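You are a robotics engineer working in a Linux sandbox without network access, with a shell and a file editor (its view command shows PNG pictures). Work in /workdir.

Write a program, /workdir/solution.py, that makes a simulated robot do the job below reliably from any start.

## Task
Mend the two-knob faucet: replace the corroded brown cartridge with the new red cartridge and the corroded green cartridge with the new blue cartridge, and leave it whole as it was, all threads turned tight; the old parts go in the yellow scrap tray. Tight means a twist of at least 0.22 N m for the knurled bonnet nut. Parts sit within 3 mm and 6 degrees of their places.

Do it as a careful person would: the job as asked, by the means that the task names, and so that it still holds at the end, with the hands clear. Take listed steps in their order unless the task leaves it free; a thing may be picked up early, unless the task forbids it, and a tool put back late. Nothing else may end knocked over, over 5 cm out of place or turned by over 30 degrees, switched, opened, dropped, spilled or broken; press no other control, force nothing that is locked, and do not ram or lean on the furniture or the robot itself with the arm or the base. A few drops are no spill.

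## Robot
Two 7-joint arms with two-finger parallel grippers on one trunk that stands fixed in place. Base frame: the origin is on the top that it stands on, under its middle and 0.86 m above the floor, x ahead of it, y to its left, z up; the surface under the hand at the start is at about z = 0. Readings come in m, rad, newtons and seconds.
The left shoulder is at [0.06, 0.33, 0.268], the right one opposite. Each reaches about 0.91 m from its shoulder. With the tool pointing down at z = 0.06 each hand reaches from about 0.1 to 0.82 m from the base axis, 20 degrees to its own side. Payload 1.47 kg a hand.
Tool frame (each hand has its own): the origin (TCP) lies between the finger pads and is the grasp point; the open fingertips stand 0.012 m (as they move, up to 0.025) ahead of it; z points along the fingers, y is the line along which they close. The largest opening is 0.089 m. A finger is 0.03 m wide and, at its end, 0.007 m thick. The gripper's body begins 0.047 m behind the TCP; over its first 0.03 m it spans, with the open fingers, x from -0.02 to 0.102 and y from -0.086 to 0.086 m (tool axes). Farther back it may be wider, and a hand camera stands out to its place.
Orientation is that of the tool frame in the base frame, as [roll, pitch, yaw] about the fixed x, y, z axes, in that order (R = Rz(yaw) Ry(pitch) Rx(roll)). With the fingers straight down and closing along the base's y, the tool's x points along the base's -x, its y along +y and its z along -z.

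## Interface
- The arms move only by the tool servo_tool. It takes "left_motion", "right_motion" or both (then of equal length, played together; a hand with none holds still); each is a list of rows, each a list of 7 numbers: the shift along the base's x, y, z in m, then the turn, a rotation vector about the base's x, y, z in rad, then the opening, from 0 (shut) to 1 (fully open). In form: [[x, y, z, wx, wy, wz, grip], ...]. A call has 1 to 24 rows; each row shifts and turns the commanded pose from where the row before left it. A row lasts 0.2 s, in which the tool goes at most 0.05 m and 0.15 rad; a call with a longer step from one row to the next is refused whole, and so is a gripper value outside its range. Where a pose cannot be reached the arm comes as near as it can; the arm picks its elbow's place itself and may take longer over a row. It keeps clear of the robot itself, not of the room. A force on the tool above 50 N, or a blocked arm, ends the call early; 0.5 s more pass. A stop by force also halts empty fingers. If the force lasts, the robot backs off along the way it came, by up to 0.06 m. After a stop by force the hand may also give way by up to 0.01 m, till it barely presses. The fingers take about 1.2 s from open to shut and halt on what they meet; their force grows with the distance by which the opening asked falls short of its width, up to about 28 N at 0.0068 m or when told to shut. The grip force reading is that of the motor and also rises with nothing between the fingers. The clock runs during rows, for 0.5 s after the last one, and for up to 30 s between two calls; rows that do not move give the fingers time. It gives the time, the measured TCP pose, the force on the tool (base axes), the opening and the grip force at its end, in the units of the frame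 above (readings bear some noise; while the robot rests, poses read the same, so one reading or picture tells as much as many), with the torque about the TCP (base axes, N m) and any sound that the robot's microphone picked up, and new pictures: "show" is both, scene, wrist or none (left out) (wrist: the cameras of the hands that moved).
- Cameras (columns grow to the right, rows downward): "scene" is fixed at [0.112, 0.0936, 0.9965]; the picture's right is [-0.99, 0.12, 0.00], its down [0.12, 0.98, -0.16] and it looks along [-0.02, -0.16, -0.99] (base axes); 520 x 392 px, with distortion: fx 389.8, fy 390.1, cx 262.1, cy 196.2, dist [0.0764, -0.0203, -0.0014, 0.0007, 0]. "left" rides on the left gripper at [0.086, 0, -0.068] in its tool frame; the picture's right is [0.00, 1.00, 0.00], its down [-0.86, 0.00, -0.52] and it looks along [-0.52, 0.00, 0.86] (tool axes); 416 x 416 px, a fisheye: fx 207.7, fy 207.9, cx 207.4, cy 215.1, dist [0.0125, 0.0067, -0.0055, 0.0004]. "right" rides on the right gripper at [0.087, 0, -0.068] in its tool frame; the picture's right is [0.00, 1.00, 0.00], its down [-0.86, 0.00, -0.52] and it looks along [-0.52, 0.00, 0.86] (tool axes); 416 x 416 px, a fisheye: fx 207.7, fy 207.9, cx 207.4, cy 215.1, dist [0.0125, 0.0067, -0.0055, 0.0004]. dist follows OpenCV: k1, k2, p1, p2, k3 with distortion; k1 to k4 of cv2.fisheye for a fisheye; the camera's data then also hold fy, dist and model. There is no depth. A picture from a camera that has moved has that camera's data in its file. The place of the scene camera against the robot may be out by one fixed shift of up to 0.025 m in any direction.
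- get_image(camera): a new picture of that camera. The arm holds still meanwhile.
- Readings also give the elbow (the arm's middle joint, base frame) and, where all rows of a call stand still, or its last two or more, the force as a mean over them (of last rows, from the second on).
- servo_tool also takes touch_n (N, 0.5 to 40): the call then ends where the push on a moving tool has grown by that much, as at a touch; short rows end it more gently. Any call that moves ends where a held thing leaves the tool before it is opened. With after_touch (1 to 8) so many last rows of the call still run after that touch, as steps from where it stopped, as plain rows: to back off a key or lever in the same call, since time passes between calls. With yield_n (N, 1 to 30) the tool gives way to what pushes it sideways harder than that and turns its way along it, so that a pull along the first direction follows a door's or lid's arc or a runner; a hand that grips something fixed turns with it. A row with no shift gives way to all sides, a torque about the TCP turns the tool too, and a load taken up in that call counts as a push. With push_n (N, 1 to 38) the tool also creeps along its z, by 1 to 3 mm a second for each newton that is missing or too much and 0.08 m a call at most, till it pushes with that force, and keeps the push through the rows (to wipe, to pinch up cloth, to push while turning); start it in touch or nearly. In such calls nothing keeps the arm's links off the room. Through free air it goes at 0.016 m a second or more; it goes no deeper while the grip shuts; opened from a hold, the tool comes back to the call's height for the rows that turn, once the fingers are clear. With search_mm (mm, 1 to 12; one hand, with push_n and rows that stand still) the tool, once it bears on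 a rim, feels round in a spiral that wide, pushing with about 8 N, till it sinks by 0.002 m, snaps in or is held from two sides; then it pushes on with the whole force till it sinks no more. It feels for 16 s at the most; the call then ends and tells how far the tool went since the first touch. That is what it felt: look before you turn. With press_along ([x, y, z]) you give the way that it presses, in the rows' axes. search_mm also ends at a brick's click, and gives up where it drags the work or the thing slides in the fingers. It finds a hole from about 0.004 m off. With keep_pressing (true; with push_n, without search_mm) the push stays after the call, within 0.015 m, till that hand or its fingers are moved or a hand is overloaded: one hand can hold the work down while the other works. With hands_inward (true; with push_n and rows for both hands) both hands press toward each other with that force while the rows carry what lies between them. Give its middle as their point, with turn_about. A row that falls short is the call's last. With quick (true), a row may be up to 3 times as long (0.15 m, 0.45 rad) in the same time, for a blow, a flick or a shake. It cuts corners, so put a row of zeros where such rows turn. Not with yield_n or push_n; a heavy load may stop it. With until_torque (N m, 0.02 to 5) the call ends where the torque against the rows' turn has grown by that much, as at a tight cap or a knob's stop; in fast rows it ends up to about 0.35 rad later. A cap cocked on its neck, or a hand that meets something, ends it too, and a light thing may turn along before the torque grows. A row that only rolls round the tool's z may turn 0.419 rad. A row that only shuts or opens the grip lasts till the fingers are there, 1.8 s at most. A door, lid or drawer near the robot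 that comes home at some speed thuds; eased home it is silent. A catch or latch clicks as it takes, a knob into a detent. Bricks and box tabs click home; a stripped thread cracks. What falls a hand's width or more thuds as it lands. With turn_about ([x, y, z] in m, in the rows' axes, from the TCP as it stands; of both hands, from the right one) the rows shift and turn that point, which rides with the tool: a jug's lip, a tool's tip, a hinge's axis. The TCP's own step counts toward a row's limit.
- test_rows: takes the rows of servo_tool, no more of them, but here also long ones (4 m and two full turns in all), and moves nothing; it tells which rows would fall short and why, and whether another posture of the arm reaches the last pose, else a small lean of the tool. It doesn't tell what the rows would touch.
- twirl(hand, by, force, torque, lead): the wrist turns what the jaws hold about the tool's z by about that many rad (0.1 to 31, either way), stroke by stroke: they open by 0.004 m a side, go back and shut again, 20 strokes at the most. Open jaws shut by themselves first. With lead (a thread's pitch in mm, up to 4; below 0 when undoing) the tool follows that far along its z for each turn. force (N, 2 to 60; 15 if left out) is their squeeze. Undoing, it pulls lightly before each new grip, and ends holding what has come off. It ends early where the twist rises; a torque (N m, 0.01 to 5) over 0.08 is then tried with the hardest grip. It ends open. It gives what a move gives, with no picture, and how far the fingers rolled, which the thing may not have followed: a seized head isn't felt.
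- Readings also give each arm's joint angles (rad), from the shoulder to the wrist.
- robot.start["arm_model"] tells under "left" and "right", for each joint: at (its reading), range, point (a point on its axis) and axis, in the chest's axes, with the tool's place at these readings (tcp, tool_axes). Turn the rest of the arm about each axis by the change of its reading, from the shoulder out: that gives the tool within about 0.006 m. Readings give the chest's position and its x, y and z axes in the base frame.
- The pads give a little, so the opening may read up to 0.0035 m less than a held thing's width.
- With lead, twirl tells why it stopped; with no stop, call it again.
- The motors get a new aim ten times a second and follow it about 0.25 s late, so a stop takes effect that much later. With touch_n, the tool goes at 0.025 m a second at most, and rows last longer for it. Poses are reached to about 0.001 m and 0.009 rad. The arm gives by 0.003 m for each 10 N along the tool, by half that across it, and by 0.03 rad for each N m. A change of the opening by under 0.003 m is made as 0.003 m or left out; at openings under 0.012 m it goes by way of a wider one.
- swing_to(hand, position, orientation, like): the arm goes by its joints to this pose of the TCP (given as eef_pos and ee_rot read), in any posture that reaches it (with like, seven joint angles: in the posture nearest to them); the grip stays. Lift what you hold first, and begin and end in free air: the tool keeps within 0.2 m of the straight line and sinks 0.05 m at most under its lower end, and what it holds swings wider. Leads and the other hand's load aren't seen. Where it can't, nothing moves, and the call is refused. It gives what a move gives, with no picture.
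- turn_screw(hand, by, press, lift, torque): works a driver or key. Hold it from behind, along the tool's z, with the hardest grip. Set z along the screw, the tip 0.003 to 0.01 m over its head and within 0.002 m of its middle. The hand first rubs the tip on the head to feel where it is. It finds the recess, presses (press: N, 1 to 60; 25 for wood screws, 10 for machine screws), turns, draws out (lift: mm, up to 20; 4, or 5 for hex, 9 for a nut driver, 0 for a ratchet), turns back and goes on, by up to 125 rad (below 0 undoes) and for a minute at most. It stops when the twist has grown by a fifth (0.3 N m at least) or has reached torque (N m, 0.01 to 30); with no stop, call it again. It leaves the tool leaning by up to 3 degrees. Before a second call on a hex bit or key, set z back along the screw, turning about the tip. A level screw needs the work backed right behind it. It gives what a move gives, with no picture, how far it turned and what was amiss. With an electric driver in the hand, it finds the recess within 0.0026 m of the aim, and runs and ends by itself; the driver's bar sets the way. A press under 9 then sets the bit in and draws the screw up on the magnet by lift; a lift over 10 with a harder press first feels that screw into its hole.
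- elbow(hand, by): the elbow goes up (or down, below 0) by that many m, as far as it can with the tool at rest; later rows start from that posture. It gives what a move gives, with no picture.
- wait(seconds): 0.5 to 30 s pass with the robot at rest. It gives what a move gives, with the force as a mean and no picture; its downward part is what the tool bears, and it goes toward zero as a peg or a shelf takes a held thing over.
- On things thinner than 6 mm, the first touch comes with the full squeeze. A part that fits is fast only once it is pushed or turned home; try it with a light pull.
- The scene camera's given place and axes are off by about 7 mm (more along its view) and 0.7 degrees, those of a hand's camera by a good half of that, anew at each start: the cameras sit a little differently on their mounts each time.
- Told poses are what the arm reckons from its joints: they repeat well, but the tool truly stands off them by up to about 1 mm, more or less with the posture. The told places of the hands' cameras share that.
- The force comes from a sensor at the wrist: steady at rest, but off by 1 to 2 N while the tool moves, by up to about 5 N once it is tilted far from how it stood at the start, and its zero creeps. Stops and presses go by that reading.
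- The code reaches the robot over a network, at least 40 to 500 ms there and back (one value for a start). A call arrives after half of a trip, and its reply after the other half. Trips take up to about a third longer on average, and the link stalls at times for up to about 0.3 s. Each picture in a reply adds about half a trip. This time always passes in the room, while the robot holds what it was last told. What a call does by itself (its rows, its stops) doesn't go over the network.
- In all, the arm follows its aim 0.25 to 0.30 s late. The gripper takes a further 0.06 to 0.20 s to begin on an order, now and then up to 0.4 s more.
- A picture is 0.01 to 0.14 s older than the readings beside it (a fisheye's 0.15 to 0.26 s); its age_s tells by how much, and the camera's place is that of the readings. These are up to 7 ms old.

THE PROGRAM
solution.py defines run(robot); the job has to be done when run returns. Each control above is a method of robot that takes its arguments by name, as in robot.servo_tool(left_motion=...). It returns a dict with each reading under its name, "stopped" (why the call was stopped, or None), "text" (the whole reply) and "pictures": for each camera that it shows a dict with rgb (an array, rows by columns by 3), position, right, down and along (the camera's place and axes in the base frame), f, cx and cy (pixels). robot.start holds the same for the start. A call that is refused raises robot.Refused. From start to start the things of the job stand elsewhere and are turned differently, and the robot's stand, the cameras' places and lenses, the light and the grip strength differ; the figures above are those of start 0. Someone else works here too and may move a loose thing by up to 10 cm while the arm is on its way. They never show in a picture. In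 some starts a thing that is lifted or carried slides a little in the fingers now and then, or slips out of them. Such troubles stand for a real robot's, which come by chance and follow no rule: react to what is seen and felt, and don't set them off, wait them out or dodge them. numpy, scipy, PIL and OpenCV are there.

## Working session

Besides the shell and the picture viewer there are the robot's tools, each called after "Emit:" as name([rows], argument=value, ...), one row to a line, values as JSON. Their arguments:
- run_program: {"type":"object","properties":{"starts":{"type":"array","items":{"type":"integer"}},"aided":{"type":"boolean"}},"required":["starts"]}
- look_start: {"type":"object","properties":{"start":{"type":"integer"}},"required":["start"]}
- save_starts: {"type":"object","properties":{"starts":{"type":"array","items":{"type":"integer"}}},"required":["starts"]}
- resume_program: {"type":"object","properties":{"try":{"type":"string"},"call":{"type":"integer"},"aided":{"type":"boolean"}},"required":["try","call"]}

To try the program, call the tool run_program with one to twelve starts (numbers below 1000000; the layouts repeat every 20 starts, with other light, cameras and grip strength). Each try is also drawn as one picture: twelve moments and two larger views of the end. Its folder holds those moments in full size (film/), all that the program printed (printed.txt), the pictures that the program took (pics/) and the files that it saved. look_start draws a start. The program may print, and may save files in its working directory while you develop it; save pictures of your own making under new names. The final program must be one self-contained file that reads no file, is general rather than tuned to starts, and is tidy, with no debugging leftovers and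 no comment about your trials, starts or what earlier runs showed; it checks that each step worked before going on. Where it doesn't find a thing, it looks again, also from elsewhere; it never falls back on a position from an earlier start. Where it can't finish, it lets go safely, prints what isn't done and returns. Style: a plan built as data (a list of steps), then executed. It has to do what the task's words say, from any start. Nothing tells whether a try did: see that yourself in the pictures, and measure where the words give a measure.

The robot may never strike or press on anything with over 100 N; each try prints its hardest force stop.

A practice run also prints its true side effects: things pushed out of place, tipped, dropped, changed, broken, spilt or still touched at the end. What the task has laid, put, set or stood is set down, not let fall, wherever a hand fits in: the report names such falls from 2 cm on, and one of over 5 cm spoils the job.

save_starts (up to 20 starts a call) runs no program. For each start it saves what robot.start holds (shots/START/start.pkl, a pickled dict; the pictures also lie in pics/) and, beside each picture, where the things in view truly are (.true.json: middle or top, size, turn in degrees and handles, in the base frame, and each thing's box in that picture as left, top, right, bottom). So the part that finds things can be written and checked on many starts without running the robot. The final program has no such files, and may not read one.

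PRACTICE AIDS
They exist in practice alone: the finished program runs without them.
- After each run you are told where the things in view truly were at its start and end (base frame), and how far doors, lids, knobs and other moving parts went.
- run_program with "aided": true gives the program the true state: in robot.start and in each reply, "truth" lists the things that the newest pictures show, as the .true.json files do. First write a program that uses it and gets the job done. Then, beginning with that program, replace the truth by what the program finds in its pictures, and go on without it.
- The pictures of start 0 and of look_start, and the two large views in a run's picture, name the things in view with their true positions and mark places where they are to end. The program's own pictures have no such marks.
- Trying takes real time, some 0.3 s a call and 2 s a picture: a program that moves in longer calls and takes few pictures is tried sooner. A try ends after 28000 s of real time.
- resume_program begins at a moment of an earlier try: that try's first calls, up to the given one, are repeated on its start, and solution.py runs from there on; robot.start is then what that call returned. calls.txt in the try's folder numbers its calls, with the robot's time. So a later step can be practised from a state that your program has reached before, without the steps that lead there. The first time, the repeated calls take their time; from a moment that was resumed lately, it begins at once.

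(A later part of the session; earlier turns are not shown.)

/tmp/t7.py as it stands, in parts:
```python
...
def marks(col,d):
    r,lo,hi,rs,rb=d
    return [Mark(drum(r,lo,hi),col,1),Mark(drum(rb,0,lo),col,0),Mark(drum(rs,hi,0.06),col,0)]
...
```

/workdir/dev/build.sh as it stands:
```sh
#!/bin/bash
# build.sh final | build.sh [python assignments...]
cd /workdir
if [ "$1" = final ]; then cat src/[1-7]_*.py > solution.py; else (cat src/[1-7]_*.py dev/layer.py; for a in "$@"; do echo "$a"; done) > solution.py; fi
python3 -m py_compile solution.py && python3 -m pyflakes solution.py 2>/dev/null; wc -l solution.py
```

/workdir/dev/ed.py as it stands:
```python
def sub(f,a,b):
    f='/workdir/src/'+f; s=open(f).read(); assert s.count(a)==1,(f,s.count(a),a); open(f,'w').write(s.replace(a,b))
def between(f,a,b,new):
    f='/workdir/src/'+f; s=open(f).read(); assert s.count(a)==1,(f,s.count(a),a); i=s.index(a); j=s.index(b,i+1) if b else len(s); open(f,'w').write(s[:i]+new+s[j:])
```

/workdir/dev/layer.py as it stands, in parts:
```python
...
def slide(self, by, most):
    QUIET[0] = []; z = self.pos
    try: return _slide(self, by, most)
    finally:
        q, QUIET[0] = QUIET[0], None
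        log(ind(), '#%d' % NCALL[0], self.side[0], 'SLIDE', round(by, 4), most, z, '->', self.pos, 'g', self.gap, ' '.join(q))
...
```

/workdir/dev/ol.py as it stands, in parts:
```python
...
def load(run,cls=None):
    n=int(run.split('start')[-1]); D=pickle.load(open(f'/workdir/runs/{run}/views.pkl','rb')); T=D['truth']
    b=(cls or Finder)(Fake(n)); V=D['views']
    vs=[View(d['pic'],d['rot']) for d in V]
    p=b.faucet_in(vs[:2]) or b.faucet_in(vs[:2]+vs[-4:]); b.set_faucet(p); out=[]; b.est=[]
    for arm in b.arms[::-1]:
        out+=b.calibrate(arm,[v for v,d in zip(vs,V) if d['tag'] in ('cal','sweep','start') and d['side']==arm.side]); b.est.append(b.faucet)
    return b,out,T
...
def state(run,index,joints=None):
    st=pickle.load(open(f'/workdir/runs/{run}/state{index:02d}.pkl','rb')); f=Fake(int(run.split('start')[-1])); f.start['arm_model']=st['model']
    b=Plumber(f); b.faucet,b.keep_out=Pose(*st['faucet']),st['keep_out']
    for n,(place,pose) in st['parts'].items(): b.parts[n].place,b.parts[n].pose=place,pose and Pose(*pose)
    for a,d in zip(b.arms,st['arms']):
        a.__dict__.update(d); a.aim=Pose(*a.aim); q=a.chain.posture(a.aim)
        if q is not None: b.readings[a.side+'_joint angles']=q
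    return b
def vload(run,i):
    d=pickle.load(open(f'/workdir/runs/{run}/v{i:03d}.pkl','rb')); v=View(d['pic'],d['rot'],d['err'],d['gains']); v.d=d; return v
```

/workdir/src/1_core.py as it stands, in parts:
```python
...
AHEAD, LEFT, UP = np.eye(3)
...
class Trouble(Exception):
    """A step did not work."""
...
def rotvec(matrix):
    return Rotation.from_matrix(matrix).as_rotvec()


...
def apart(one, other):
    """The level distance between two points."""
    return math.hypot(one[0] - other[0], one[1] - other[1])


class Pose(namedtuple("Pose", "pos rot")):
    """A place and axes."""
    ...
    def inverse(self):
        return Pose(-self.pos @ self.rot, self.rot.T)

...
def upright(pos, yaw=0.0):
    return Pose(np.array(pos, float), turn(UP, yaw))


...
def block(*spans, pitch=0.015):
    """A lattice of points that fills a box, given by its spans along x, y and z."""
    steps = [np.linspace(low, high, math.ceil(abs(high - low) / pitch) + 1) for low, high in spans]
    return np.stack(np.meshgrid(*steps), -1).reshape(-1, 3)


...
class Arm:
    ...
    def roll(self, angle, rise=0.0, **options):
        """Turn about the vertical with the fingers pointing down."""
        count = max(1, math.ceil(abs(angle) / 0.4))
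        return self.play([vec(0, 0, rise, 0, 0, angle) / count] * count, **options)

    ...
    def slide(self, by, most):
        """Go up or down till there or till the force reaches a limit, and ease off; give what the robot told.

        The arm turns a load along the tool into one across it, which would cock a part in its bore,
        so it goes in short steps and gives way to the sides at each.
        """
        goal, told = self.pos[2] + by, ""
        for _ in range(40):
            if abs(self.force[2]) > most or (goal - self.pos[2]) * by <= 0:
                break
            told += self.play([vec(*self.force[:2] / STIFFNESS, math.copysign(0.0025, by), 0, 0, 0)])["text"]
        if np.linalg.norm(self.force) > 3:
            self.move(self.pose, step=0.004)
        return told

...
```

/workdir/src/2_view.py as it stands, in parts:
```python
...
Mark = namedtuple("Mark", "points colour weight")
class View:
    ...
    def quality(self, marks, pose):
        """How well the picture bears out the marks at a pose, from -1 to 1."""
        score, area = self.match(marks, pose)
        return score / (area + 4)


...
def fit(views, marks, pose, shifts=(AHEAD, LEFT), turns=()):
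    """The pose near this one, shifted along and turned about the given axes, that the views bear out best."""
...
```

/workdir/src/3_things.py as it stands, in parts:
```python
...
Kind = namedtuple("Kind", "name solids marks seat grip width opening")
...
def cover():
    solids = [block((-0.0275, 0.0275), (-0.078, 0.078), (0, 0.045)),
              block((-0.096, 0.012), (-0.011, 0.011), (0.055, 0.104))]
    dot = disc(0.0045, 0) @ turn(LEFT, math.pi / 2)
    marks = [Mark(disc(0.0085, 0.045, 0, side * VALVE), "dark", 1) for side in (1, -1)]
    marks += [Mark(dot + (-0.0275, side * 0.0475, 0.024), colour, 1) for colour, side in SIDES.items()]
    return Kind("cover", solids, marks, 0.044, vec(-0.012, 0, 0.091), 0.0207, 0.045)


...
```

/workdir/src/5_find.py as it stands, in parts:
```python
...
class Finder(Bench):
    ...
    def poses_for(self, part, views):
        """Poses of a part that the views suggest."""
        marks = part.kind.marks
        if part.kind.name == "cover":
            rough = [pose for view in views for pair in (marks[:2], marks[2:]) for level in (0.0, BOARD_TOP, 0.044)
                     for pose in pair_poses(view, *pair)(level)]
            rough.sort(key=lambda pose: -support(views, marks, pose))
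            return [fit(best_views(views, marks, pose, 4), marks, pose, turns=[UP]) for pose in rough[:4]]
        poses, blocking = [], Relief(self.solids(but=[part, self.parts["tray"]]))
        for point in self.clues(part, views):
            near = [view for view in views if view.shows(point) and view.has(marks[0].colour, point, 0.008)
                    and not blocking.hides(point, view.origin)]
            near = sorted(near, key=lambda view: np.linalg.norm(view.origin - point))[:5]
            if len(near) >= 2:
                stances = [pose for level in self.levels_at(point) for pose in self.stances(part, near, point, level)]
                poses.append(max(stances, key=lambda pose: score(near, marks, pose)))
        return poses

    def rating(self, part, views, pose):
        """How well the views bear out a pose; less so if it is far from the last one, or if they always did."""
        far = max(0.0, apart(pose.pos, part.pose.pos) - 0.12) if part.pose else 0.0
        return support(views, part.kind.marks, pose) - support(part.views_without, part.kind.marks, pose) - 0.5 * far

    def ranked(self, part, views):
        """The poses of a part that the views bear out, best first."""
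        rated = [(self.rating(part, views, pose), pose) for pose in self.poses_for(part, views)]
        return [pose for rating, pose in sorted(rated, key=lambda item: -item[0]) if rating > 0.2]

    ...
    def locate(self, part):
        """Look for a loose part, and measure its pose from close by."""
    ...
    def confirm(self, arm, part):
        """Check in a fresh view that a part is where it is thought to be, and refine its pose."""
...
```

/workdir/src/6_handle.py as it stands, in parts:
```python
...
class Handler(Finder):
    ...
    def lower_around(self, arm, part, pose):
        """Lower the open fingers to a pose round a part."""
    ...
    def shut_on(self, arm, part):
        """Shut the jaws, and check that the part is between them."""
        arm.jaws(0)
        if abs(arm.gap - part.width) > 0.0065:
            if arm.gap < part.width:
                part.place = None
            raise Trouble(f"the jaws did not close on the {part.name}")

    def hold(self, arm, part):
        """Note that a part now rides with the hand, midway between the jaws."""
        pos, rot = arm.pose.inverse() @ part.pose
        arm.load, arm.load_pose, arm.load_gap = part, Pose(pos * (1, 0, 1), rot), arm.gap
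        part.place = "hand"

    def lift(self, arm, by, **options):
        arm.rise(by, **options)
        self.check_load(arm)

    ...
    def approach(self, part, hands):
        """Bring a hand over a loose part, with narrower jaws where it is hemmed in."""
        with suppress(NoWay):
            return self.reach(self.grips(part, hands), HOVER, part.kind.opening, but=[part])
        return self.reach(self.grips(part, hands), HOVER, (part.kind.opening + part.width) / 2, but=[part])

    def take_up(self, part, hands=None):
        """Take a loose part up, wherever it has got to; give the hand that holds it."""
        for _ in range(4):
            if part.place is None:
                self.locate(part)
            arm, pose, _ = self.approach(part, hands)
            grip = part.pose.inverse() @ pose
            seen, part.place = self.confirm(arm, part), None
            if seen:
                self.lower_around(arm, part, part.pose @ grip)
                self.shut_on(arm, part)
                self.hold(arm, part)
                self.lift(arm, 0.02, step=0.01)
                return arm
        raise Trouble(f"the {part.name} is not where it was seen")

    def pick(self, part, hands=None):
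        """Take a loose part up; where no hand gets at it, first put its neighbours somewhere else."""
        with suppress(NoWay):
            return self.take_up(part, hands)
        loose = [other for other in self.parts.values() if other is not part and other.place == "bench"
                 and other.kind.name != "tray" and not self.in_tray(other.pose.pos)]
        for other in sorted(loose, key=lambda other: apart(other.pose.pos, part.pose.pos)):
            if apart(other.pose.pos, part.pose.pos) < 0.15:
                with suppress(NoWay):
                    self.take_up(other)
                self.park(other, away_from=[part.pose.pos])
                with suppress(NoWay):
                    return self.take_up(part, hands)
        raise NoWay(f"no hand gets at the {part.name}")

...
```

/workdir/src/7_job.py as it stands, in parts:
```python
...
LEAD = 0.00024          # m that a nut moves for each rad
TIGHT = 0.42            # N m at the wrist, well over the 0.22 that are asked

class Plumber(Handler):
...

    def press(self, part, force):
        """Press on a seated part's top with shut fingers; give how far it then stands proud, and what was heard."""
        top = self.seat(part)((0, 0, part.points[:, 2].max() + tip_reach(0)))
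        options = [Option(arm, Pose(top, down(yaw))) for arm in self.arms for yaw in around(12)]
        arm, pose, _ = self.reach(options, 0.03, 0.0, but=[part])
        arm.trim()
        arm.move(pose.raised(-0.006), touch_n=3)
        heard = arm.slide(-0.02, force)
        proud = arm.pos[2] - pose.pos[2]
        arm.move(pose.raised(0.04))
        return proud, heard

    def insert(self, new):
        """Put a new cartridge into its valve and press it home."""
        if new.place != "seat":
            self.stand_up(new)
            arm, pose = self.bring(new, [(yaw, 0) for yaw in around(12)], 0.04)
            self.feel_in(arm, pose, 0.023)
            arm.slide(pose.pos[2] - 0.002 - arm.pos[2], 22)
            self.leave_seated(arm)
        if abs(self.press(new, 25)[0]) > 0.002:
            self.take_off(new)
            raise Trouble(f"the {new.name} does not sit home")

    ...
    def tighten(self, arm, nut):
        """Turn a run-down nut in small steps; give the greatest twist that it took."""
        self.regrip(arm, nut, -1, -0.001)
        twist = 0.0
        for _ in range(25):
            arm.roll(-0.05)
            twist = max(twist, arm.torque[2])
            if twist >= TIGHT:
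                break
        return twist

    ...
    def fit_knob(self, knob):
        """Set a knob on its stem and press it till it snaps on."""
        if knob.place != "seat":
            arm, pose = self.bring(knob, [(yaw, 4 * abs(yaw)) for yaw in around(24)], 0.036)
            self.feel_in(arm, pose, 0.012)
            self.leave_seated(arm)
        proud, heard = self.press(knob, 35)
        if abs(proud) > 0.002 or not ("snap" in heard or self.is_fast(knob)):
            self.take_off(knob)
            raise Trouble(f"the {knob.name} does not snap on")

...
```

```bash
cd /workdir && cat > /tmp/e.py <<'EOF'
exec(open('/workdir/dev/ed.py').read())
sub('3_things.py','''    return Kind("cover", solids''','''    marks += [Mark(block((-0.085, -0.03), (-0.008, 0.008), (0.085, 0.097)), "white", 0.08)]
    return Kind("cover", solids''')
sub('5_find.py','for pair in (marks[:2], marks[2:])','for pair in (marks[:2], marks[2:4])')
between('6_handle.py','    def take_up(','    def pick(','''    def take_up(self, part, hands=None):
        """Take a loose part up, wherever it has got to; give the hand that holds it.

        Glare can hide a part from the hand that hovers over it, so it is enough that it is found again in its place.
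        """
        doubted = None
        for _ in range(4):
            if part.place is None:
                self.locate(part)
            arm, pose, _ = self.approach(part, hands)
            grip, part.place = part.pose.inverse() @ pose, None
            if self.confirm(arm, part) or (doubted and apart(doubted.pos, part.pose.pos) < 0.008):
                self.lower_around(arm, part, part.pose @ grip)
                self.shut_on(arm, part)
                self.hold(arm, part)
                self.lift(arm, 0.02, step=0.01)
                return arm
            doubted = part.pose
        raise Trouble(f"the {part.name} is not where it was seen")

''')
sub('7_job.py','TIGHT = 0.42 ','TIGHT = 0.36 ')
sub('7_job.py','''        for _ in range(25):
            arm.roll(-0.05)''','''        for _ in range(40):
            arm.roll(-0.03)''')
sub('7_job.py','arm.slide(pose.pos[2] - 0.002 - arm.pos[2], 22)','arm.slide(pose.pos[2] - 0.002 - arm.pos[2], 28)')
sub('7_job.py','abs(self.press(new, 25)[0])','abs(self.press(new)[0])')
sub('7_job.py','self.press(knob, 35)','self.press(knob)')
sub('7_job.py','def press(self, part, force):','def press(self, part):')
sub('7_job.py','arm.slide(-0.02, force)','arm.slide(-0.02, 35)')
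EOF
python3 /tmp/e.py
cat > /tmp/t.py <<'EOF'
exec(open('/workdir/dev/ol.py').read())
out=pickle.load(open('/tmp/cov.pkl','rb')); m=cover().marks
for run,i,p in out:
    if run[:3]=='029' and i>24: continue
    v=vload(run,i); p=Pose(*p)
    f=fit([v],m,p@upright((0.001,-0.001,0),0.01),turns=[UP]); e=p.inverse()@f
    print(run[-2:],'%3d'%i,' %5.2f/%5.2f %4.1f %4.1f %4.1f'%(v.quality(m,f),v.quality(m,p@upright((0,0,0),math.pi)),e.pos[0]*1e3,e.pos[1]*1e3,math.degrees(rotvec(e.rot)[2])))
b=state('029_start41',14); c=b.parts['cover']; c.place=None
for ids in ((16,17,18),(20,21,22)):
    vs=[vload('029_start41',i) for i in ids]
    print([(round(b.rating(c,vs,p),2),p.pos,round(rotvec(p.rot)[2],2)) for p in b.ranked(c,vs)])
EOF
python3 /tmp/t.py; grep ===== runs/029_start41/log.txt; cp runs/025_start41/state01.pkl runs/029_start41/; dev/build.sh "RESUME='/workdir/runs/029_start41/state14.pkl'"
```

```text
40  53   0.32/ 0.10 -0.3  0.5  0.6
40  91   0.33/ 0.09 -0.5  0.7  0.6
41  42   0.79/ 0.46  1.0  2.4  0.1
42  40   0.76/ 0.61  0.7 -0.1 -0.1
43  40  -0.07/-0.24  1.1  0.5  0.8
49  44   0.38/ 0.02  1.3 -1.8 -0.3
49  78   0.39/-0.01  1.5 -1.6 -0.2
52  44   0.49/ 0.23  0.7  0.5 -0.2
52  75   0.49/ 0.23  1.2 -0.0 -0.3
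56  42   0.50/ 0.15  2.3  1.1 -0.8
57  40   0.74/ 0.40 -2.0 -1.2 -0.4
57  71   0.62/ 0.28  2.0 -1.2 -0.4
58  40   0.69/ 0.25 -2.5 -0.1 -0.2
58  71   0.68/ 0.28 -1.9  0.1 -0.4
59  40   0.76/ 0.41  1.5  1.2 -0.5
59  71   0.79/ 0.55  0.3 -1.0  0.1
41  15  -0.20/-0.34 -0.7  0.7  0.5
41  19  -0.30/-0.43 -1.9  0.3  0.7
41  23  -0.29/-0.42 -1.9  0.5  0.6
[(0.71, array([ 0.3108, -0.2582,  0.    ]), -1.57), (0.56, array([0.3339, 0.0154, 0.012 ]), -0.0), (0.52, array([ 0.3106, -0.2582,  0.    ]), 1.58), (0.41, array([ 0.6368, -0.2265,  0.    ]), 1.85)]
[(0.73, array([ 0.3107, -0.2585,  0.    ]), -1.57), (0.59, array([0.3324, 0.0156, 0.012 ]), 0.02), (0.54, array([ 0.3106, -0.2583,  0.    ]), 1.58), (0.52, array([ 0.3113, -0.2595,  0.012 ]), -1.6)]
===== ('scrap', 'green cartridge') calls 614 t 855.5 real 21:55:23
===== ('insert', 'blue cartridge') calls 659 t 903.5 real 21:56:20
===== ('screw_on', 'blue nut') calls 715 t 957.5 real 21:57:39
===== ('fit_cover', 'cover') calls 787 t 1061.1 real 22:00:29
===== ('withdraw',) calls 1478 t 2050.0 real 22:16:35
1630 solution.py
```

Emit:
resume_program(try="029_start41", call=787, aided=true)

```text
start 41: the program ran to its end; ended at 1235 s after 136 calls; force stops 0; side effects: none; picture: runs/030_start41/film.png
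truly, at the start (base frame, m): new red cartridge middle [0.185, -0.2, 0.03], turned -44.0 degrees; new blue cartridge middle [0.147, -0.135, 0.01], turned 90.0 degrees; chrome spout cover middle [0.301, 0.07, 0.096], turned -90.0 degrees; red faucet knob middle [0.335, 0.121, 0.106], turned -90.0 degrees; blue faucet knob middle [0.335, 0.019, 0.106], turned -90.0 degrees; scrap top [0.345, 0.278, 0.016], turned -90.0 degrees; yellow scrap tray middle [0.345, 0.278, 0.023], turned -90.0 degrees; shaker start key middle [0.46, 0.115, 0.035], slid to -0.0 (shut 0.0, open 0.003); shaker cradle middle [0.505, 0.098, 0.049], turned to -0.0 degrees (shut 0.0, open 8.0); faucet body middle [0.335, 0.07, 0.045], turned -90.0 degrees; battery charger middle [0.543, 0.25, 0.024], turned -90.0 degrees; brush washer key middle [0.46, -0.07, 0.038], slid to -0.0 (shut 0.0, open 0.003); nail lamp timer key middle [0.498, 0.488, 0.086], slid to -0.0 (shut 0.0, open 0.003); polish shaker middle [0.498, 0.09, 0.03], turned -90.0 degrees; rechargeable battery middle [0.536, 0.054, 0.058], turned 0.0 degrees; faucet repair board middle [0.295, 0.07, 0.02], turned -90.0 degrees
truly, at the end (base frame, m): chrome spout cover middle [0.302, 0.073, 0.096], turned -90.0 degrees; red faucet knob middle [0.335, 0.124, 0.106], turned -89.0 degrees; blue faucet knob middle [0.335, 0.022, 0.106], turned -89.0 degrees; corroded brown cartridge middle [0.356, 0.255, 0.046], turned -60.0 degrees; corroded green cartridge middle [0.355, 0.305, 0.046], turned -31.0 degrees; scrap top [0.344, 0.281, 0.016], turned -90.0 degrees; beaker middle [0.26, -0.42, 0.043], turned 0.0 degrees; gel nail swatch middle [0.272, 0.47, 0.004], turned 0.0 degrees; nail lamp timer key middle [0.498, 0.488, 0.086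], slid to -0.0 (shut 0.0, open 0.003); flosser wand middle [0.471, -0.44, 0.126], turned -90.0 degrees; gel nail swatch middle [0.272, 0.41, 0.004], turned 0.0 degrees; nail lamp middle [0.483, 0.46, 0.042], turned -90.0 degrees; wax pot middle [0.55, 0.674, 0.089], turned -90.0 degrees; flosser switch middle [0.492, -0.385, 0.038], turned to -0.0 degrees (shut 0.0, open 50.0); wax warmer middle [0.547, 0.69, 0.057], turned -90.0 degrees; yellow scrap tray middle [0.344, 0.281, 0.023], turned -90.0 degrees
truly, parts that move: shaker start key slides from 0 (shut) to 3 (open) mm: -0 at the start, -0 to -0 on the way, -0 at the end; shaker cradle turns from 0 (shut) to 8 (open) degrees: -0 at the start, -0 to -0 on the way, -0 at the end; brush washer key slides from 0 (shut) to 3 (open) mm: -0 at the start, -0 to -0 on the way, -0 at the end; nail lamp timer key slides from 0 (shut) to 3 (open) mm: -0 at the start, -0 to -0 on the way, -0 at the end; charger switch turns from 0 (shut) to 50 (open) degrees: -0 at the start, -0 to -0 on the way, -0 at the end; flosser switch turns from 0 (shut) to 50 (open) degrees: -0 at the start, -0 to -0 on the way, -0 at the end
The faucet is mended.
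```

```bash
cd /workdir && W=200 dev/L 030_start41 | grep -vE "^ *#[0-9]+ . t[0-9]+ 1 \[" | head -130
```

```text
===== ('fit_cover', 'cover') calls 787 t 1061.1 real 22:38:58
> fit_cover cover
  > take_off cover
    > park cover
  > bring cover 
    > park cover
    > sight_faucet 
       #789 r t1065 17 [0.2593 -0.5694 0.3003] j7 -1.61 F [-0.2, 0.3, -0.4] Tz 0.0 g 0.052 
       #791 l t1069 14 [0.3556 0.1339 0.1889] j7 -2.51 F [0.4, -0.7, -0.1] Tz -0.02 g 0.0 
       view 1 
       #795 l t1072 5 [0.3576 0.0136 0.1895] j7 -2.33 F [0.4, -0.5, 0.1] Tz -0.02 g 0.0 
       view 2 
    < sight_faucet [0.3372 0.0739 -0. ] yaw 0.005 ERR [2.2 -0.1] ty -90.0
    > pick cover 
      > take_up cover 
         #799 l t1077 17 [0.2585 0.5694 0.2988] j7 -2.15 F [0.4, -0.6, -0.1] Tz -0.02 g 0.0 
         #801 r t1080 elbow 1 {'hand': 'right', 'by': 0.18638167263968858} [0.2598 -0.5693 0.2993] j7 -2.12 F [-0.2, 0.7, -0.9] Tz 0.01 g 0.0452 ['right hand out of reach, approached as far as the arm
         #803 r t1083 12 [0.3111 -0.2471 0.1356] j7 -0.93 F [-0.5, 0.4, -0.5] Tz 0.02 g 0.0452 
        > confirm right cover
           view 3 
        < confirm (True, 'q 0.80', '[0.312 -0.225 0.052] tilt 0 ERR [1.8 -0.5 0.] tt 0 ty -180.0')
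        > lower_around right cover 
           #809 r t1089 1 {'touch_n': 5} [0.3121 -0.2475 0.0909] j7 -0.93 F [-0.5, 0.6, -0.5] Tz 0.01 g 0.0452 
         #811 r t1092 3 [0.3124 -0.2476 0.1112] j7 -0.93 F [-0.3, 0.4, -3.0] Tz 0.01 g 0.0208 
     #813 r t1095 14 [0.3252 0.0745 0.2159] j7 -2.21 F [-0.1, 0.6, -2.9] Tz 0.01 g 0.0208 
   view 4 HELD cover [0.303 0.074 0.178] tilt 0 ERR [1.9 0.9 0.5] tt 1 ty -89.0
   FAUCET [0.3372 0.0739 -0. ] yaw 0.005 ERR [2.2 -0.1] ty -90.0
  > feel_in right 
     #818 r t1102 2 {'touch_n': 2.5} [0.3253 0.074 0.1356] j7 -2.27 F [-0.2, 0.3, -2.6] Tz 0.03 g 0.0208 TOUCH 
   #819 r t1103 1 {'touch_n': 4} [0.3253 0.0742 0.1357] j7 -2.27 F [-0.2, 0.7, -3.0] Tz 0.02 g 0.0208 
   #821 r t1106 3 [0.3249 0.0739 0.1809] j7 -2.23 F [-0.1, 0.6, -0.8] Tz 0.02 g 0.0456 
===== ('fit_knob', 'red knob') calls 821 t 1106.0 real 22:39:55
> fit_knob red knob
  > bring red knob 
    > park red knob
    > sight_faucet 
       #823 r t1110 19 [0.2601 -0.5704 0.2999] j7 -1.78 F [-0.3, 0.7, -0.6] Tz 0.02 g 0.0456 
       #825 l t1114 14 [0.3552 0.1329 0.1883] j7 -2.48 F [0.4, -0.4, 0.0] Tz -0.01 g 0.0 
       view 5 
       #829 l t1118 5 [0.3561 0.0126 0.1884] j7 -2.31 F [0.3, -0.5, -0.4] Tz -0.02 g 0.0 
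       view 6 
    < sight_faucet [0.3355 0.0745 -0. ] yaw 0.010 ERR [0.5 0.5] ty -90.0
    > pick red knob 
      > take_up red knob 
         #833 l t1125 24 [0.2824 0.0935 0.1799] j7 0.67 F [0.6, -0.5, -0.2] Tz -0.02 g 0.0564 
         #834 l t1130 18 [0.2312 0.1498 0.0836] j7 2.53 F [0.4, -0.5, -0.1] Tz -0.02 g 0.0564 
        > confirm left red knob
           view 7 
        < confirm (True, 'q 0.72', '[0.232 0.154 0.028] tilt 0 ERR [2.3 -0.2 0.] tt 0 ty -60.0')
        > lower_around left red knob 
           #840 l t1136 1 {'touch_n': 5} [0.232 0.1542 0.0405] j7 2.51 F [0.4, -0.4, -0.1] Tz -0.01 g 0.0564 
         #844 l t1140 2 [0.2327 0.1534 0.0606] j7 2.50 F [0.4, -0.5, -0.8] Tz -0.02 g 0.0404 
     #846 l t1142 7 [0.3361 0.1249 0.1549] j7 2.04 F [0.3, -0.5, -0.8] Tz -0.02 g 0.0404 
   view 8 HELD red knob [0.336 0.126 0.142] tilt 0 ERR [-0.4 -1.4 0.2] tt 0 ty -89.0
   FAUCET [0.3355 0.0745 -0. ] yaw 0.010 ERR [0.5 0.5] ty -90.0
  > feel_in left 
     #851 l t1148 1 {'touch_n': 2.5} [0.3348 0.1238 0.1195] j7 2.05 F [0.6, -1.6, -0.5] Tz -0.02 g 0.0404 TOUCH 
   #853 l t1150 3 [0.3346 0.1246 0.1654] j7 2.03 F [0.4, -0.5, -0.4] Tz -0.03 g 0.056 
  > press red knob
     #856 l t1153 3 [0.3352 0.1261 0.1768] j7 2.02 F [0.4, -0.5, -0.2] Tz -0.02 g 0.0 
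     #859 l t1157 1 {'touch_n': 3} [0.3345 0.1255 0.1473] j7 2.02 F [-0.1, -0.6, 1.0] Tz -0.03 g 0.0 TOUCH 
     #868 l SLIDE -0.02 35 [0.3345 0.1255 0.1473] -> [0.3342 0.1253 0.146] g 0.0 147:7/2 147:11/3 147:14/2 147:20/4 147:23/2 146:26/2!['heard: snap'] 146:31/5 146:36/4 146:3/1
  < press (-0.0003, True)
===== ('fit_knob', 'blue knob') calls 869 t 1165.8 real 22:41:15
> fit_knob blue knob
  > bring blue knob 
    > park blue knob
    > sight_faucet 
       #871 l t1171 24 [0.3486 0.1321 0.1885] j7 -0.92 F [0.5, -0.5, -0.3] Tz -0.02 g 0.0 
       #872 l t1175 13 [0.3564 0.1363 0.1899] j7 -2.48 F [0.3, -0.5, -0.4] Tz -0.02 g 0.0 
       view 9 
       #876 l t1178 5 [0.3568 0.0156 0.1899] j7 -2.31 F [0.4, -0.4, -0.1] Tz -0.02 g 0.0 
       view 10 
    < sight_faucet [0.3358 0.0744 -0. ] yaw 0.007 ERR [0.8 0.4] ty -90.0
    > pick blue knob 
      > take_up blue knob 
         #880 l t1183 14 [0.339 -0.0992 0.0856] j7 -0.60 F [0.4, -0.5, 0.0] Tz -0.02 g 0.0564 
        > confirm left blue knob
           view 11 
        < confirm (True, 'q 0.69', '[0.341 -0.098 0.028] tilt 0 ERR [0. -0.1 0.] tt 0 ty -90.0')
        > lower_around left blue knob 
           #886 l t1190 1 {'touch_n': 5} [0.3408 -0.0982 0.0398] j7 -0.62 F [0.5, -0.4, -0.1] Tz -0.02 g 0.0564 
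         #888 l t1192 3 [0.3408 -0.0979 0.0606] j7 -0.62 F [0.4, -0.4, -0.9] Tz -0.03 g 0.0404 
     #890 l t1194 6 [0.3363 0.0229 0.1542] j7 -0.71 F [0.2, -0.6, -0.7] Tz -0.02 g 0.0404 
   view 12 HELD blue knob [0.336 0.023 0.142] tilt 0 ERR [0.2 -0.8 -0.] tt 0 ty -90.0
   FAUCET [0.3358 0.0744 -0. ] yaw 0.007 ERR [0.8 0.4] ty -90.0
  > feel_in left 
     #893 l t1197 1 {'touch_n': 2.5} [0.336 0.0224 0.1337] j7 -0.72 F [0.2, -0.4, -0.8] Tz -0.02 g 0.0404 TOUCH 
     #894 l t1204 3 {'push_n': 8, 'search_mm': 3} [0.3338 0.0221 0.1194] j7 -0.70 F [3.0, -0.4, -0.7] Tz -0.03 g 0.0404 it sank and bears again, or is held from two sides ['the left tool went since th
   #896 l t1206 3 [0.3331 0.022 0.1642] j7 -0.69 F [0.4, -0.2, -0.3] Tz -0.03 g 0.056 
  > press blue knob
     #899 l t1209 3 [0.3356 0.023 0.1761] j7 -0.71 F [0.4, -0.5, -0.3] Tz -0.02 g 0.0 
     #902 l t1213 1 {'touch_n': 3} [0.3363 0.0228 0.1471] j7 -0.72 F [0.4, -0.6, 1.3] Tz -0.02 g 0.0 TOUCH 
     #912 l SLIDE -0.02 35 [0.3363 0.0228 0.1471] -> [0.3369 0.0229 0.146] g 0.0 147:6/1 147:10/2 147:14/3 146:17/3!['heard: snap'] 146:19/2 146:25/4 146:29/3 146:32/3 146:36/4 146:3/0
  < press (-0.0003, True)
===== ('sight_faucet',) calls 913 t 1223.2 real 22:42:48
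> sight_faucet 
   #915 l t1227 14 [0.3559 0.1349 0.1897] j7 -2.42 F [0.4, -0.7, -0.2] Tz -0.03 g 0.0 
   view 13 
   #919 l t1230 5 [0.3568 0.0148 0.1893] j7 -2.31 F [0.4, -0.4, -0.1] Tz -0.03 g 0.0 
   view 14 
< sight_faucet [0.3363 0.0735 -0. ] yaw 0.004 ERR [1.3 0.5] ty -90.0
===== ('withdraw',) calls 921 t 1230.8 real 22:42:56
> withdraw 
   #923 l t1235 17 [0.2604 0.5702 0.2991] j7 -2.00 F [0.6, -0.8, -0.1] Tz -0.02 g 0.0 
END 22:43:01
```

View /workdir/runs/030_start41/film.png

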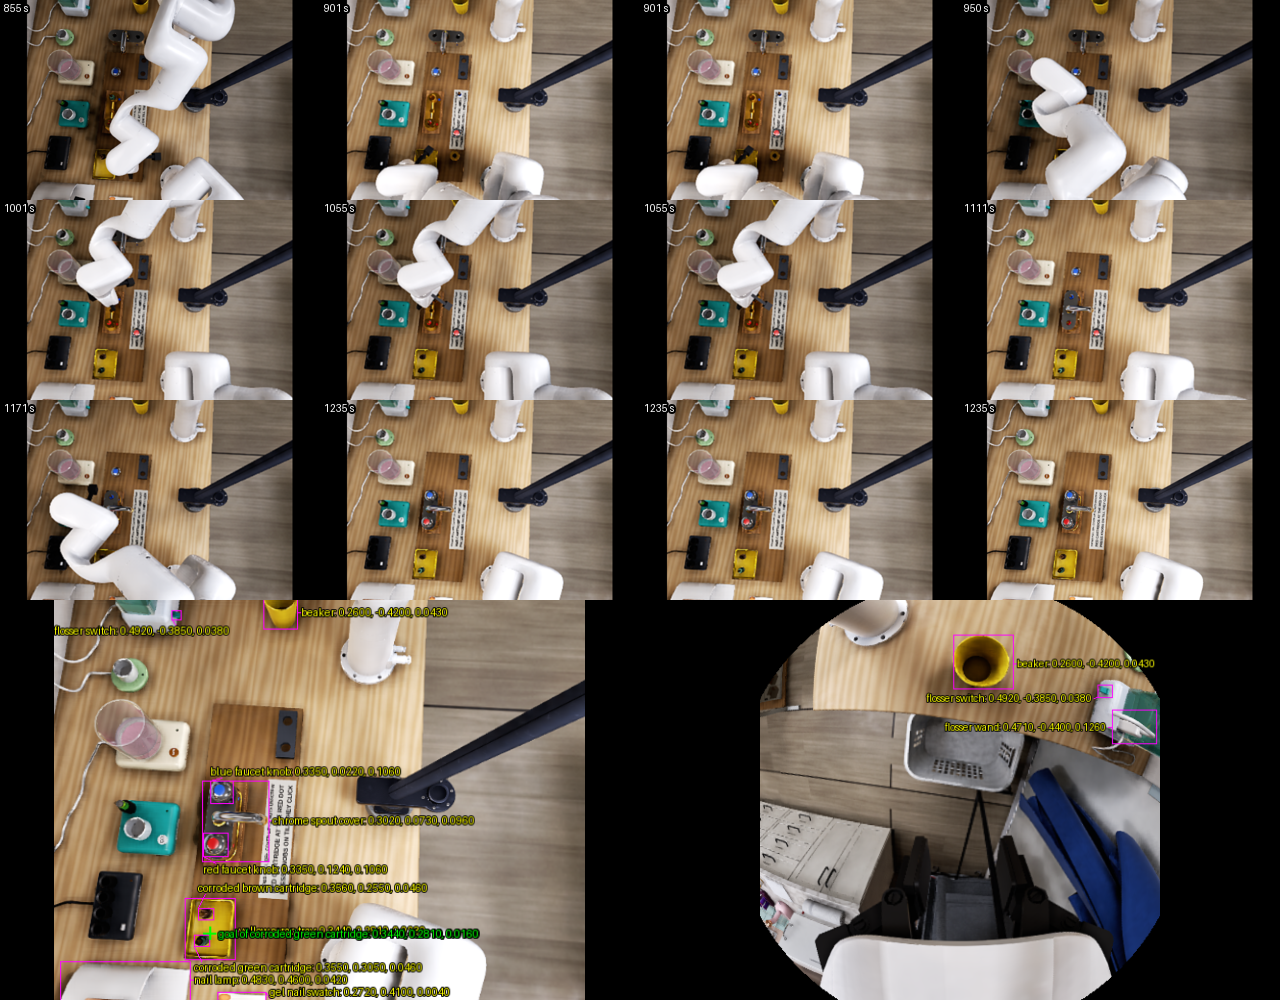

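```bash
cd /workdir && dev/build.sh && rm -rf /tmp/src_031 && cp -r src /tmp/src_031
```

```text
1629 solution.py
```

Emit:
run_program(starts=[42,43,44,45,56,47,50,53,54,46,48,51], aided=true)

```text
start 42: the program ran to its end; ended at 1376 s after 876 calls; force stops 0; side effects: none; picture: runs/031_start42/film.png
truly, at the start (base frame, m): new red cartridge middle [0.223, -0.198, 0.042], turned 151.0 degrees; new blue cartridge middle [0.13, -0.163, 0.03], turned 102.0 degrees; chrome spout cover middle [0.251, 0.07, 0.096], turned -90.0 degrees; red faucet knob middle [0.285, 0.121, 0.106], turned -90.0 degrees; blue faucet knob middle [0.285, 0.019, 0.106], turned -90.0 degrees; scrap top [0.259, 0.217, 0.016], turned -7.0 degrees; charger switch middle [0.465, 0.29, 0.027], turned to -0.0 degrees (shut 0.0, open 50.0); brush washer key middle [0.41, -0.07, 0.038], slid to -0.0 (shut 0.0, open 0.003); battery charger plug middle [0.676, 0.27, 0.192], turned -90.0 degrees; nail lamp timer key middle [0.448, 0.488, 0.086], slid to -0.0 (shut 0.0, open 0.003); brush washer plug middle [0.676, 0.21, 0.192], turned -90.0 degrees; brush washer middle [0.463, -0.09, 0.073], turned -90.0 degrees; battery charger middle [0.493, 0.25, 0.024], turned -90.0 degrees; nail lamp middle [0.433, 0.46, 0.042], turned -90.0 degrees; rechargeable battery middle [0.486, 0.054, 0.058], turned 0.0 degrees; shaker start key middle [0.41, 0.115, 0.035], slid to -0.0 (shut 0.0, open 0.003)
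truly, at the end (base frame, m): chrome spout cover middle [0.253, 0.07, 0.096], turned -91.0 degrees; red faucet knob middle [0.288, 0.12, 0.106], turned -89.0 degrees; blue faucet knob middle [0.286, 0.018, 0.106], turned -90.0 degrees; corroded brown cartridge middle [0.285, 0.202, 0.046], turned -90.0 degrees; corroded green cartridge middle [0.233, 0.206, 0.046], turned -90.0 degrees; scrap top [0.261, 0.216, 0.016], turned -7.0 degrees; nail lamp timer key middle [0.448, 0.488, 0.086], slid to -0.0 (shut 0.0, open 0.003); gel nail swatch middle [0.222, 0.53, 0.004], turned 0.0 degrees; flosser wand middle [0.421, -0.44, 0.126], turned -90.0 degrees; beaker middle [0.21, -0.42, 0.043], turned 0.0 degrees; gel nail swatch middle [0.222, 0.47, 0.004], turned 0.0 degrees; wax warmer lid middle [0.5, 0.69, 0.12], turned to -0.0 degrees (shut 0.0, open 105.0); gel nail swatch middle [0.222, 0.41, 0.004], turned 0.0 degrees; wax pot middle [0.5, 0.674, 0.089], turned -90.0 degrees; nail lamp middle [0.433, 0.46, 0.042], turned -90.0 degrees; flosser switch middle [0.442, -0.385, 0.038], turned to -0.0 degrees (shut 0.0, open 50.0)
truly, parts that move: charger switch turns from 0 (shut) to 50 (open) degrees: -0 at the start, -0 to -0 on the way, -0 at the end; brush washer key slides from 0 (shut) to 3 (open) mm: -0 at the start, -0 to -0 on the way, -0 at the end; nail lamp timer key slides from 0 (shut) to 3 (open) mm: -0 at the start, -0 to -0 on the way, -0 at the end; shaker start key slides from 0 (shut) to 3 (open) mm: -0 at the start, -0 to -0 on the way, -0 at the end; shaker cradle turns from 0 (shut) to 8 (open) degrees: -0 at the start, -0 to -0 on the way, -0 at the end; flosser switch turns from 0 (shut) to 50 (open) degrees: -0 at the start, -0 to -0 on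 the way, -0 at the end; wax warmer lid turns from 0 (shut) to 105 (open) degrees: -0 at the start, -0 to -0 on the way, -0 at the end; wax warmer dial turns from 0 (shut) to 200 (open) degrees: 0 at the start, 0 to 0 on the way, 0 at the end
The faucet is mended.

start 43: the program ran to its end; ended at 1360 s after 994 calls; force stops 1, the hardest at 50 N; side effects: none; picture: runs/031_start43/film.png
truly, at the start (base frame, m): new red cartridge middle [0.378, -0.005, 0.042], turned 17.0 degrees; new blue cartridge middle [0.183, 0.038, 0.03], turned 153.0 degrees; chrome spout cover middle [0.301, 0.12, 0.096], turned -90.0 degrees; red faucet knob middle [0.335, 0.171, 0.106], turned -90.0 degrees; blue faucet knob middle [0.335, 0.069, 0.106], turned -90.0 degrees; scrap top [0.345, 0.328, 0.016], turned -90.0 degrees; yellow scrap tray middle [0.345, 0.328, 0.023], turned -90.0 degrees; faucet body middle [0.335, 0.12, 0.045], turned -90.0 degrees; shaker start key middle [0.46, 0.165, 0.035], slid to -0.0 (shut 0.0, open 0.003); shaker cradle middle [0.505, 0.148, 0.049], turned to -0.0 degrees (shut 0.0, open 8.0); battery charger middle [0.543, 0.3, 0.024], turned -90.0 degrees; brush washer key middle [0.46, -0.02, 0.038], slid to -0.0 (shut 0.0, open 0.003); rechargeable battery middle [0.536, 0.104, 0.058], turned 0.0 degrees; faucet repair board middle [0.295, 0.12, 0.02], turned -90.0 degrees; polish shaker middle [0.498, 0.14, 0.03], turned -90.0 degrees; nail lamp timer key middle [0.498, 0.538, 0.086], slid to -0.0 (shut 0.0, open 0.003)
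truly, at the end (base frame, m): chrome spout cover middle [0.303, 0.122, 0.096], turned -91.0 degrees; red faucet knob middle [0.338, 0.172, 0.106], turned 12.0 degrees; blue faucet knob middle [0.337, 0.07, 0.106], turned -90.0 degrees; corroded brown cartridge middle [0.359, 0.297, 0.046], turned -61.0 degrees; corroded green cartridge middle [0.334, 0.356, 0.046], turned 177.0 degrees; scrap top [0.348, 0.329, 0.016], turned -90.0 degrees; gel nail swatch middle [0.272, 0.58, 0.004], turned 0.0 degrees; gel nail swatch middle [0.272, 0.52, 0.004], turned 0.0 degrees; gel nail swatch middle [0.272, 0.46, 0.004], turned 0.0 degrees; nail lamp timer key middle [0.498, 0.538, 0.086], slid to -0.0 (shut 0.0, open 0.003); beaker middle [0.26, -0.37, 0.043], turned 0.0 degrees; flosser wand middle [0.471, -0.39, 0.126], turned -90.0 degrees; nail lamp middle [0.483, 0.51, 0.042], turned -90.0 degrees; yellow scrap tray middle [0.348, 0.329, 0.023], turned -90.0 degrees; wax pot middle [0.55, 0.724, 0.089], turned -90.0 degrees; flosser switch middle [0.492, -0.335, 0.038], turned to -0.0 degrees (shut 0.0, open 50.0)
truly, parts that move: shaker start key slides from 0 (shut) to 3 (open) mm: -0 at the start, -0 to -0 on the way, -0 at the end; shaker cradle turns from 0 (shut) to 8 (open) degrees: -0 at the start, -0 to -0 on the way, -0 at the end; brush washer key slides from 0 (shut) to 3 (open) mm: -0 at the start, -0 to -0 on the way, -0 at the end; nail lamp timer key slides from 0 (shut) to 3 (open) mm: -0 at the start, -0 to -0 on the way, -0 at the end; charger switch turns from 0 (shut) to 50 (open) degrees: -0 at the start, -0 to -0 on the way, -0 at the end; wax warmer dial turns from 0 (shut) to 200 (open) degrees: 0 at the start, 0 to 0 on the way, 0 at the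 end; flosser switch turns from 0 (shut) to 50 (open) degrees: -0 at the start, -0 to -0 on the way, -0 at the end
scrap green cartridge: the green cartridge did not come down on the surface
fit_knob red knob: the jaws did not close on the red knob
The faucet is mended.

start 44: the program ran to its end; ended at 1270 s after 952 calls; force stops 0; side effects: none; picture: runs/031_start44/film.png
truly, at the start (base frame, m): new red cartridge middle [0.423, -0.151, 0.026], turned -87.0 degrees; new blue cartridge middle [0.149, -0.223, 0.01], turned -89.0 degrees; chrome spout cover middle [0.301, -0.03, 0.096], turned -90.0 degrees; red faucet knob middle [0.335, 0.021, 0.106], turned -90.0 degrees; blue faucet knob middle [0.335, -0.081, 0.106], turned -90.0 degrees; scrap top [0.345, 0.178, 0.016], turned -90.0 degrees; shaker cradle middle [0.505, -0.002, 0.049], turned to -0.0 degrees (shut 0.0, open 8.0); shaker start key middle [0.46, 0.015, 0.035], slid to -0.0 (shut 0.0, open 0.003); charger switch middle [0.515, 0.19, 0.027], turned to -0.0 degrees (shut 0.0, open 50.0); brush washer key middle [0.46, -0.17, 0.038], slid to -0.0 (shut 0.0, open 0.003); battery charger middle [0.543, 0.15, 0.024], turned -90.0 degrees; yellow scrap tray middle [0.345, 0.178, 0.023], turned -90.0 degrees; rechargeable battery middle [0.536, -0.046, 0.058], turned 0.0 degrees; brush washer plug middle [0.726, 0.11, 0.192], turned -90.0 degrees; battery charger plug middle [0.726, 0.17, 0.192], turned -90.0 degrees; polish shaker middle [0.498, -0.01, 0.03], turned -90.0 degrees
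truly, at the end (base frame, m): new red cartridge middle [0.337, 0.019, 0.082], turned -160.0 degrees; new blue cartridge middle [0.337, -0.082, 0.082], turned -105.0 degrees; chrome spout cover middle [0.304, -0.031, 0.096], turned -90.0 degrees; red faucet knob middle [0.337, 0.02, 0.106], turned -90.0 degrees; blue faucet knob middle [0.337, -0.082, 0.106], turned -90.0 degrees; corroded brown cartridge middle [0.358, 0.15, 0.046], turned -91.0 degrees; corroded green cartridge middle [0.358, 0.204, 0.046], turned -61.0 degrees; scrap top [0.346, 0.177, 0.016], turned -90.0 degrees; beaker middle [0.26, -0.52, 0.043], turned 0.0 degrees; flosser wand middle [0.471, -0.54, 0.126], turned -90.0 degrees; gel nail swatch middle [0.272, 0.37, 0.004], turned 0.0 degrees; flosser switch middle [0.492, -0.485, 0.038], turned to -0.0 degrees (shut 0.0, open 50.0); wax pot middle [0.55, 0.574, 0.089], turned -90.0 degrees; nail lamp timer key middle [0.498, 0.388, 0.086], slid to -0.0 (shut 0.0, open 0.003); wax warmer middle [0.547, 0.59, 0.057], turned -90.0 degrees; water flosser middle [0.551, -0.51, 0.088], turned -90.0 degrees
truly, parts that move: shaker cradle turns from 0 (shut) to 8 (open) degrees: -0 at the start, -0 to -0 on the way, -0 at the end; shaker start key slides from 0 (shut) to 3 (open) mm: -0 at the start, -0 to -0 on the way, -0 at the end; charger switch turns from 0 (shut) to 50 (open) degrees: -0 at the start, -0 to -0 on the way, -0 at the end; brush washer key slides from 0 (shut) to 3 (open) mm: -0 at the start, -0 to -0 on the way, -0 at the end; flosser switch turns from 0 (shut) to 50 (open) degrees: -0 at the start, -0 to -0 on the way, -0 at the end; nail lamp timer key slides from 0 (shut) to 3 (open) mm: -0 at the start, -0 to -0 on the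 way, -0 at the end; wax warmer dial turns from 0 (shut) to 200 (open) degrees: 0 at the start, 0 to 0 on the way, 0 at the end; wax warmer lid turns from 0 (shut) to 105 (open) degrees: -0 at the start, -0 to -0 on the way, -0 at the end
The faucet is mended.

start 45: the program ran to its end; ended at 1628 s after 1165 calls; force stops 2, the hardest at 58 N; side effects: none; picture: runs/031_start45/film.png
truly, at the start (base frame, m): new red cartridge middle [0.243, -0.296, 0.01], turned 8.0 degrees; new blue cartridge middle [0.22, -0.14, 0.042], turned -144.0 degrees; chrome spout cover middle [0.251, 0.02, 0.096], turned -90.0 degrees; red faucet knob middle [0.285, 0.071, 0.106], turned -90.0 degrees; blue faucet knob middle [0.285, -0.031, 0.106], turned -90.0 degrees; scrap top [0.161, 0.01, 0.016], turned 6.0 degrees; brush washer key middle [0.41, -0.12, 0.038], slid to -0.0 (shut 0.0, open 0.003); shaker cradle middle [0.455, 0.048, 0.049], turned to -0.0 degrees (shut 0.0, open 8.0); shaker start key middle [0.41, 0.065, 0.035], slid to -0.0 (shut 0.0, open 0.003); brush washer middle [0.463, -0.14, 0.073], turned -90.0 degrees; faucet body middle [0.285, 0.02, 0.045], turned -90.0 degrees; rechargeable battery middle [0.486, 0.004, 0.058], turned 0.0 degrees; brush washer plug middle [0.676, 0.16, 0.192], turned -90.0 degrees; battery charger plug middle [0.676, 0.22, 0.192], turned -90.0 degrees; toothbrush dock plug middle [0.676, -0.24, 0.192], turned -90.0 degrees; polish shaker middle [0.448, 0.04, 0.03], turned -90.0 degrees
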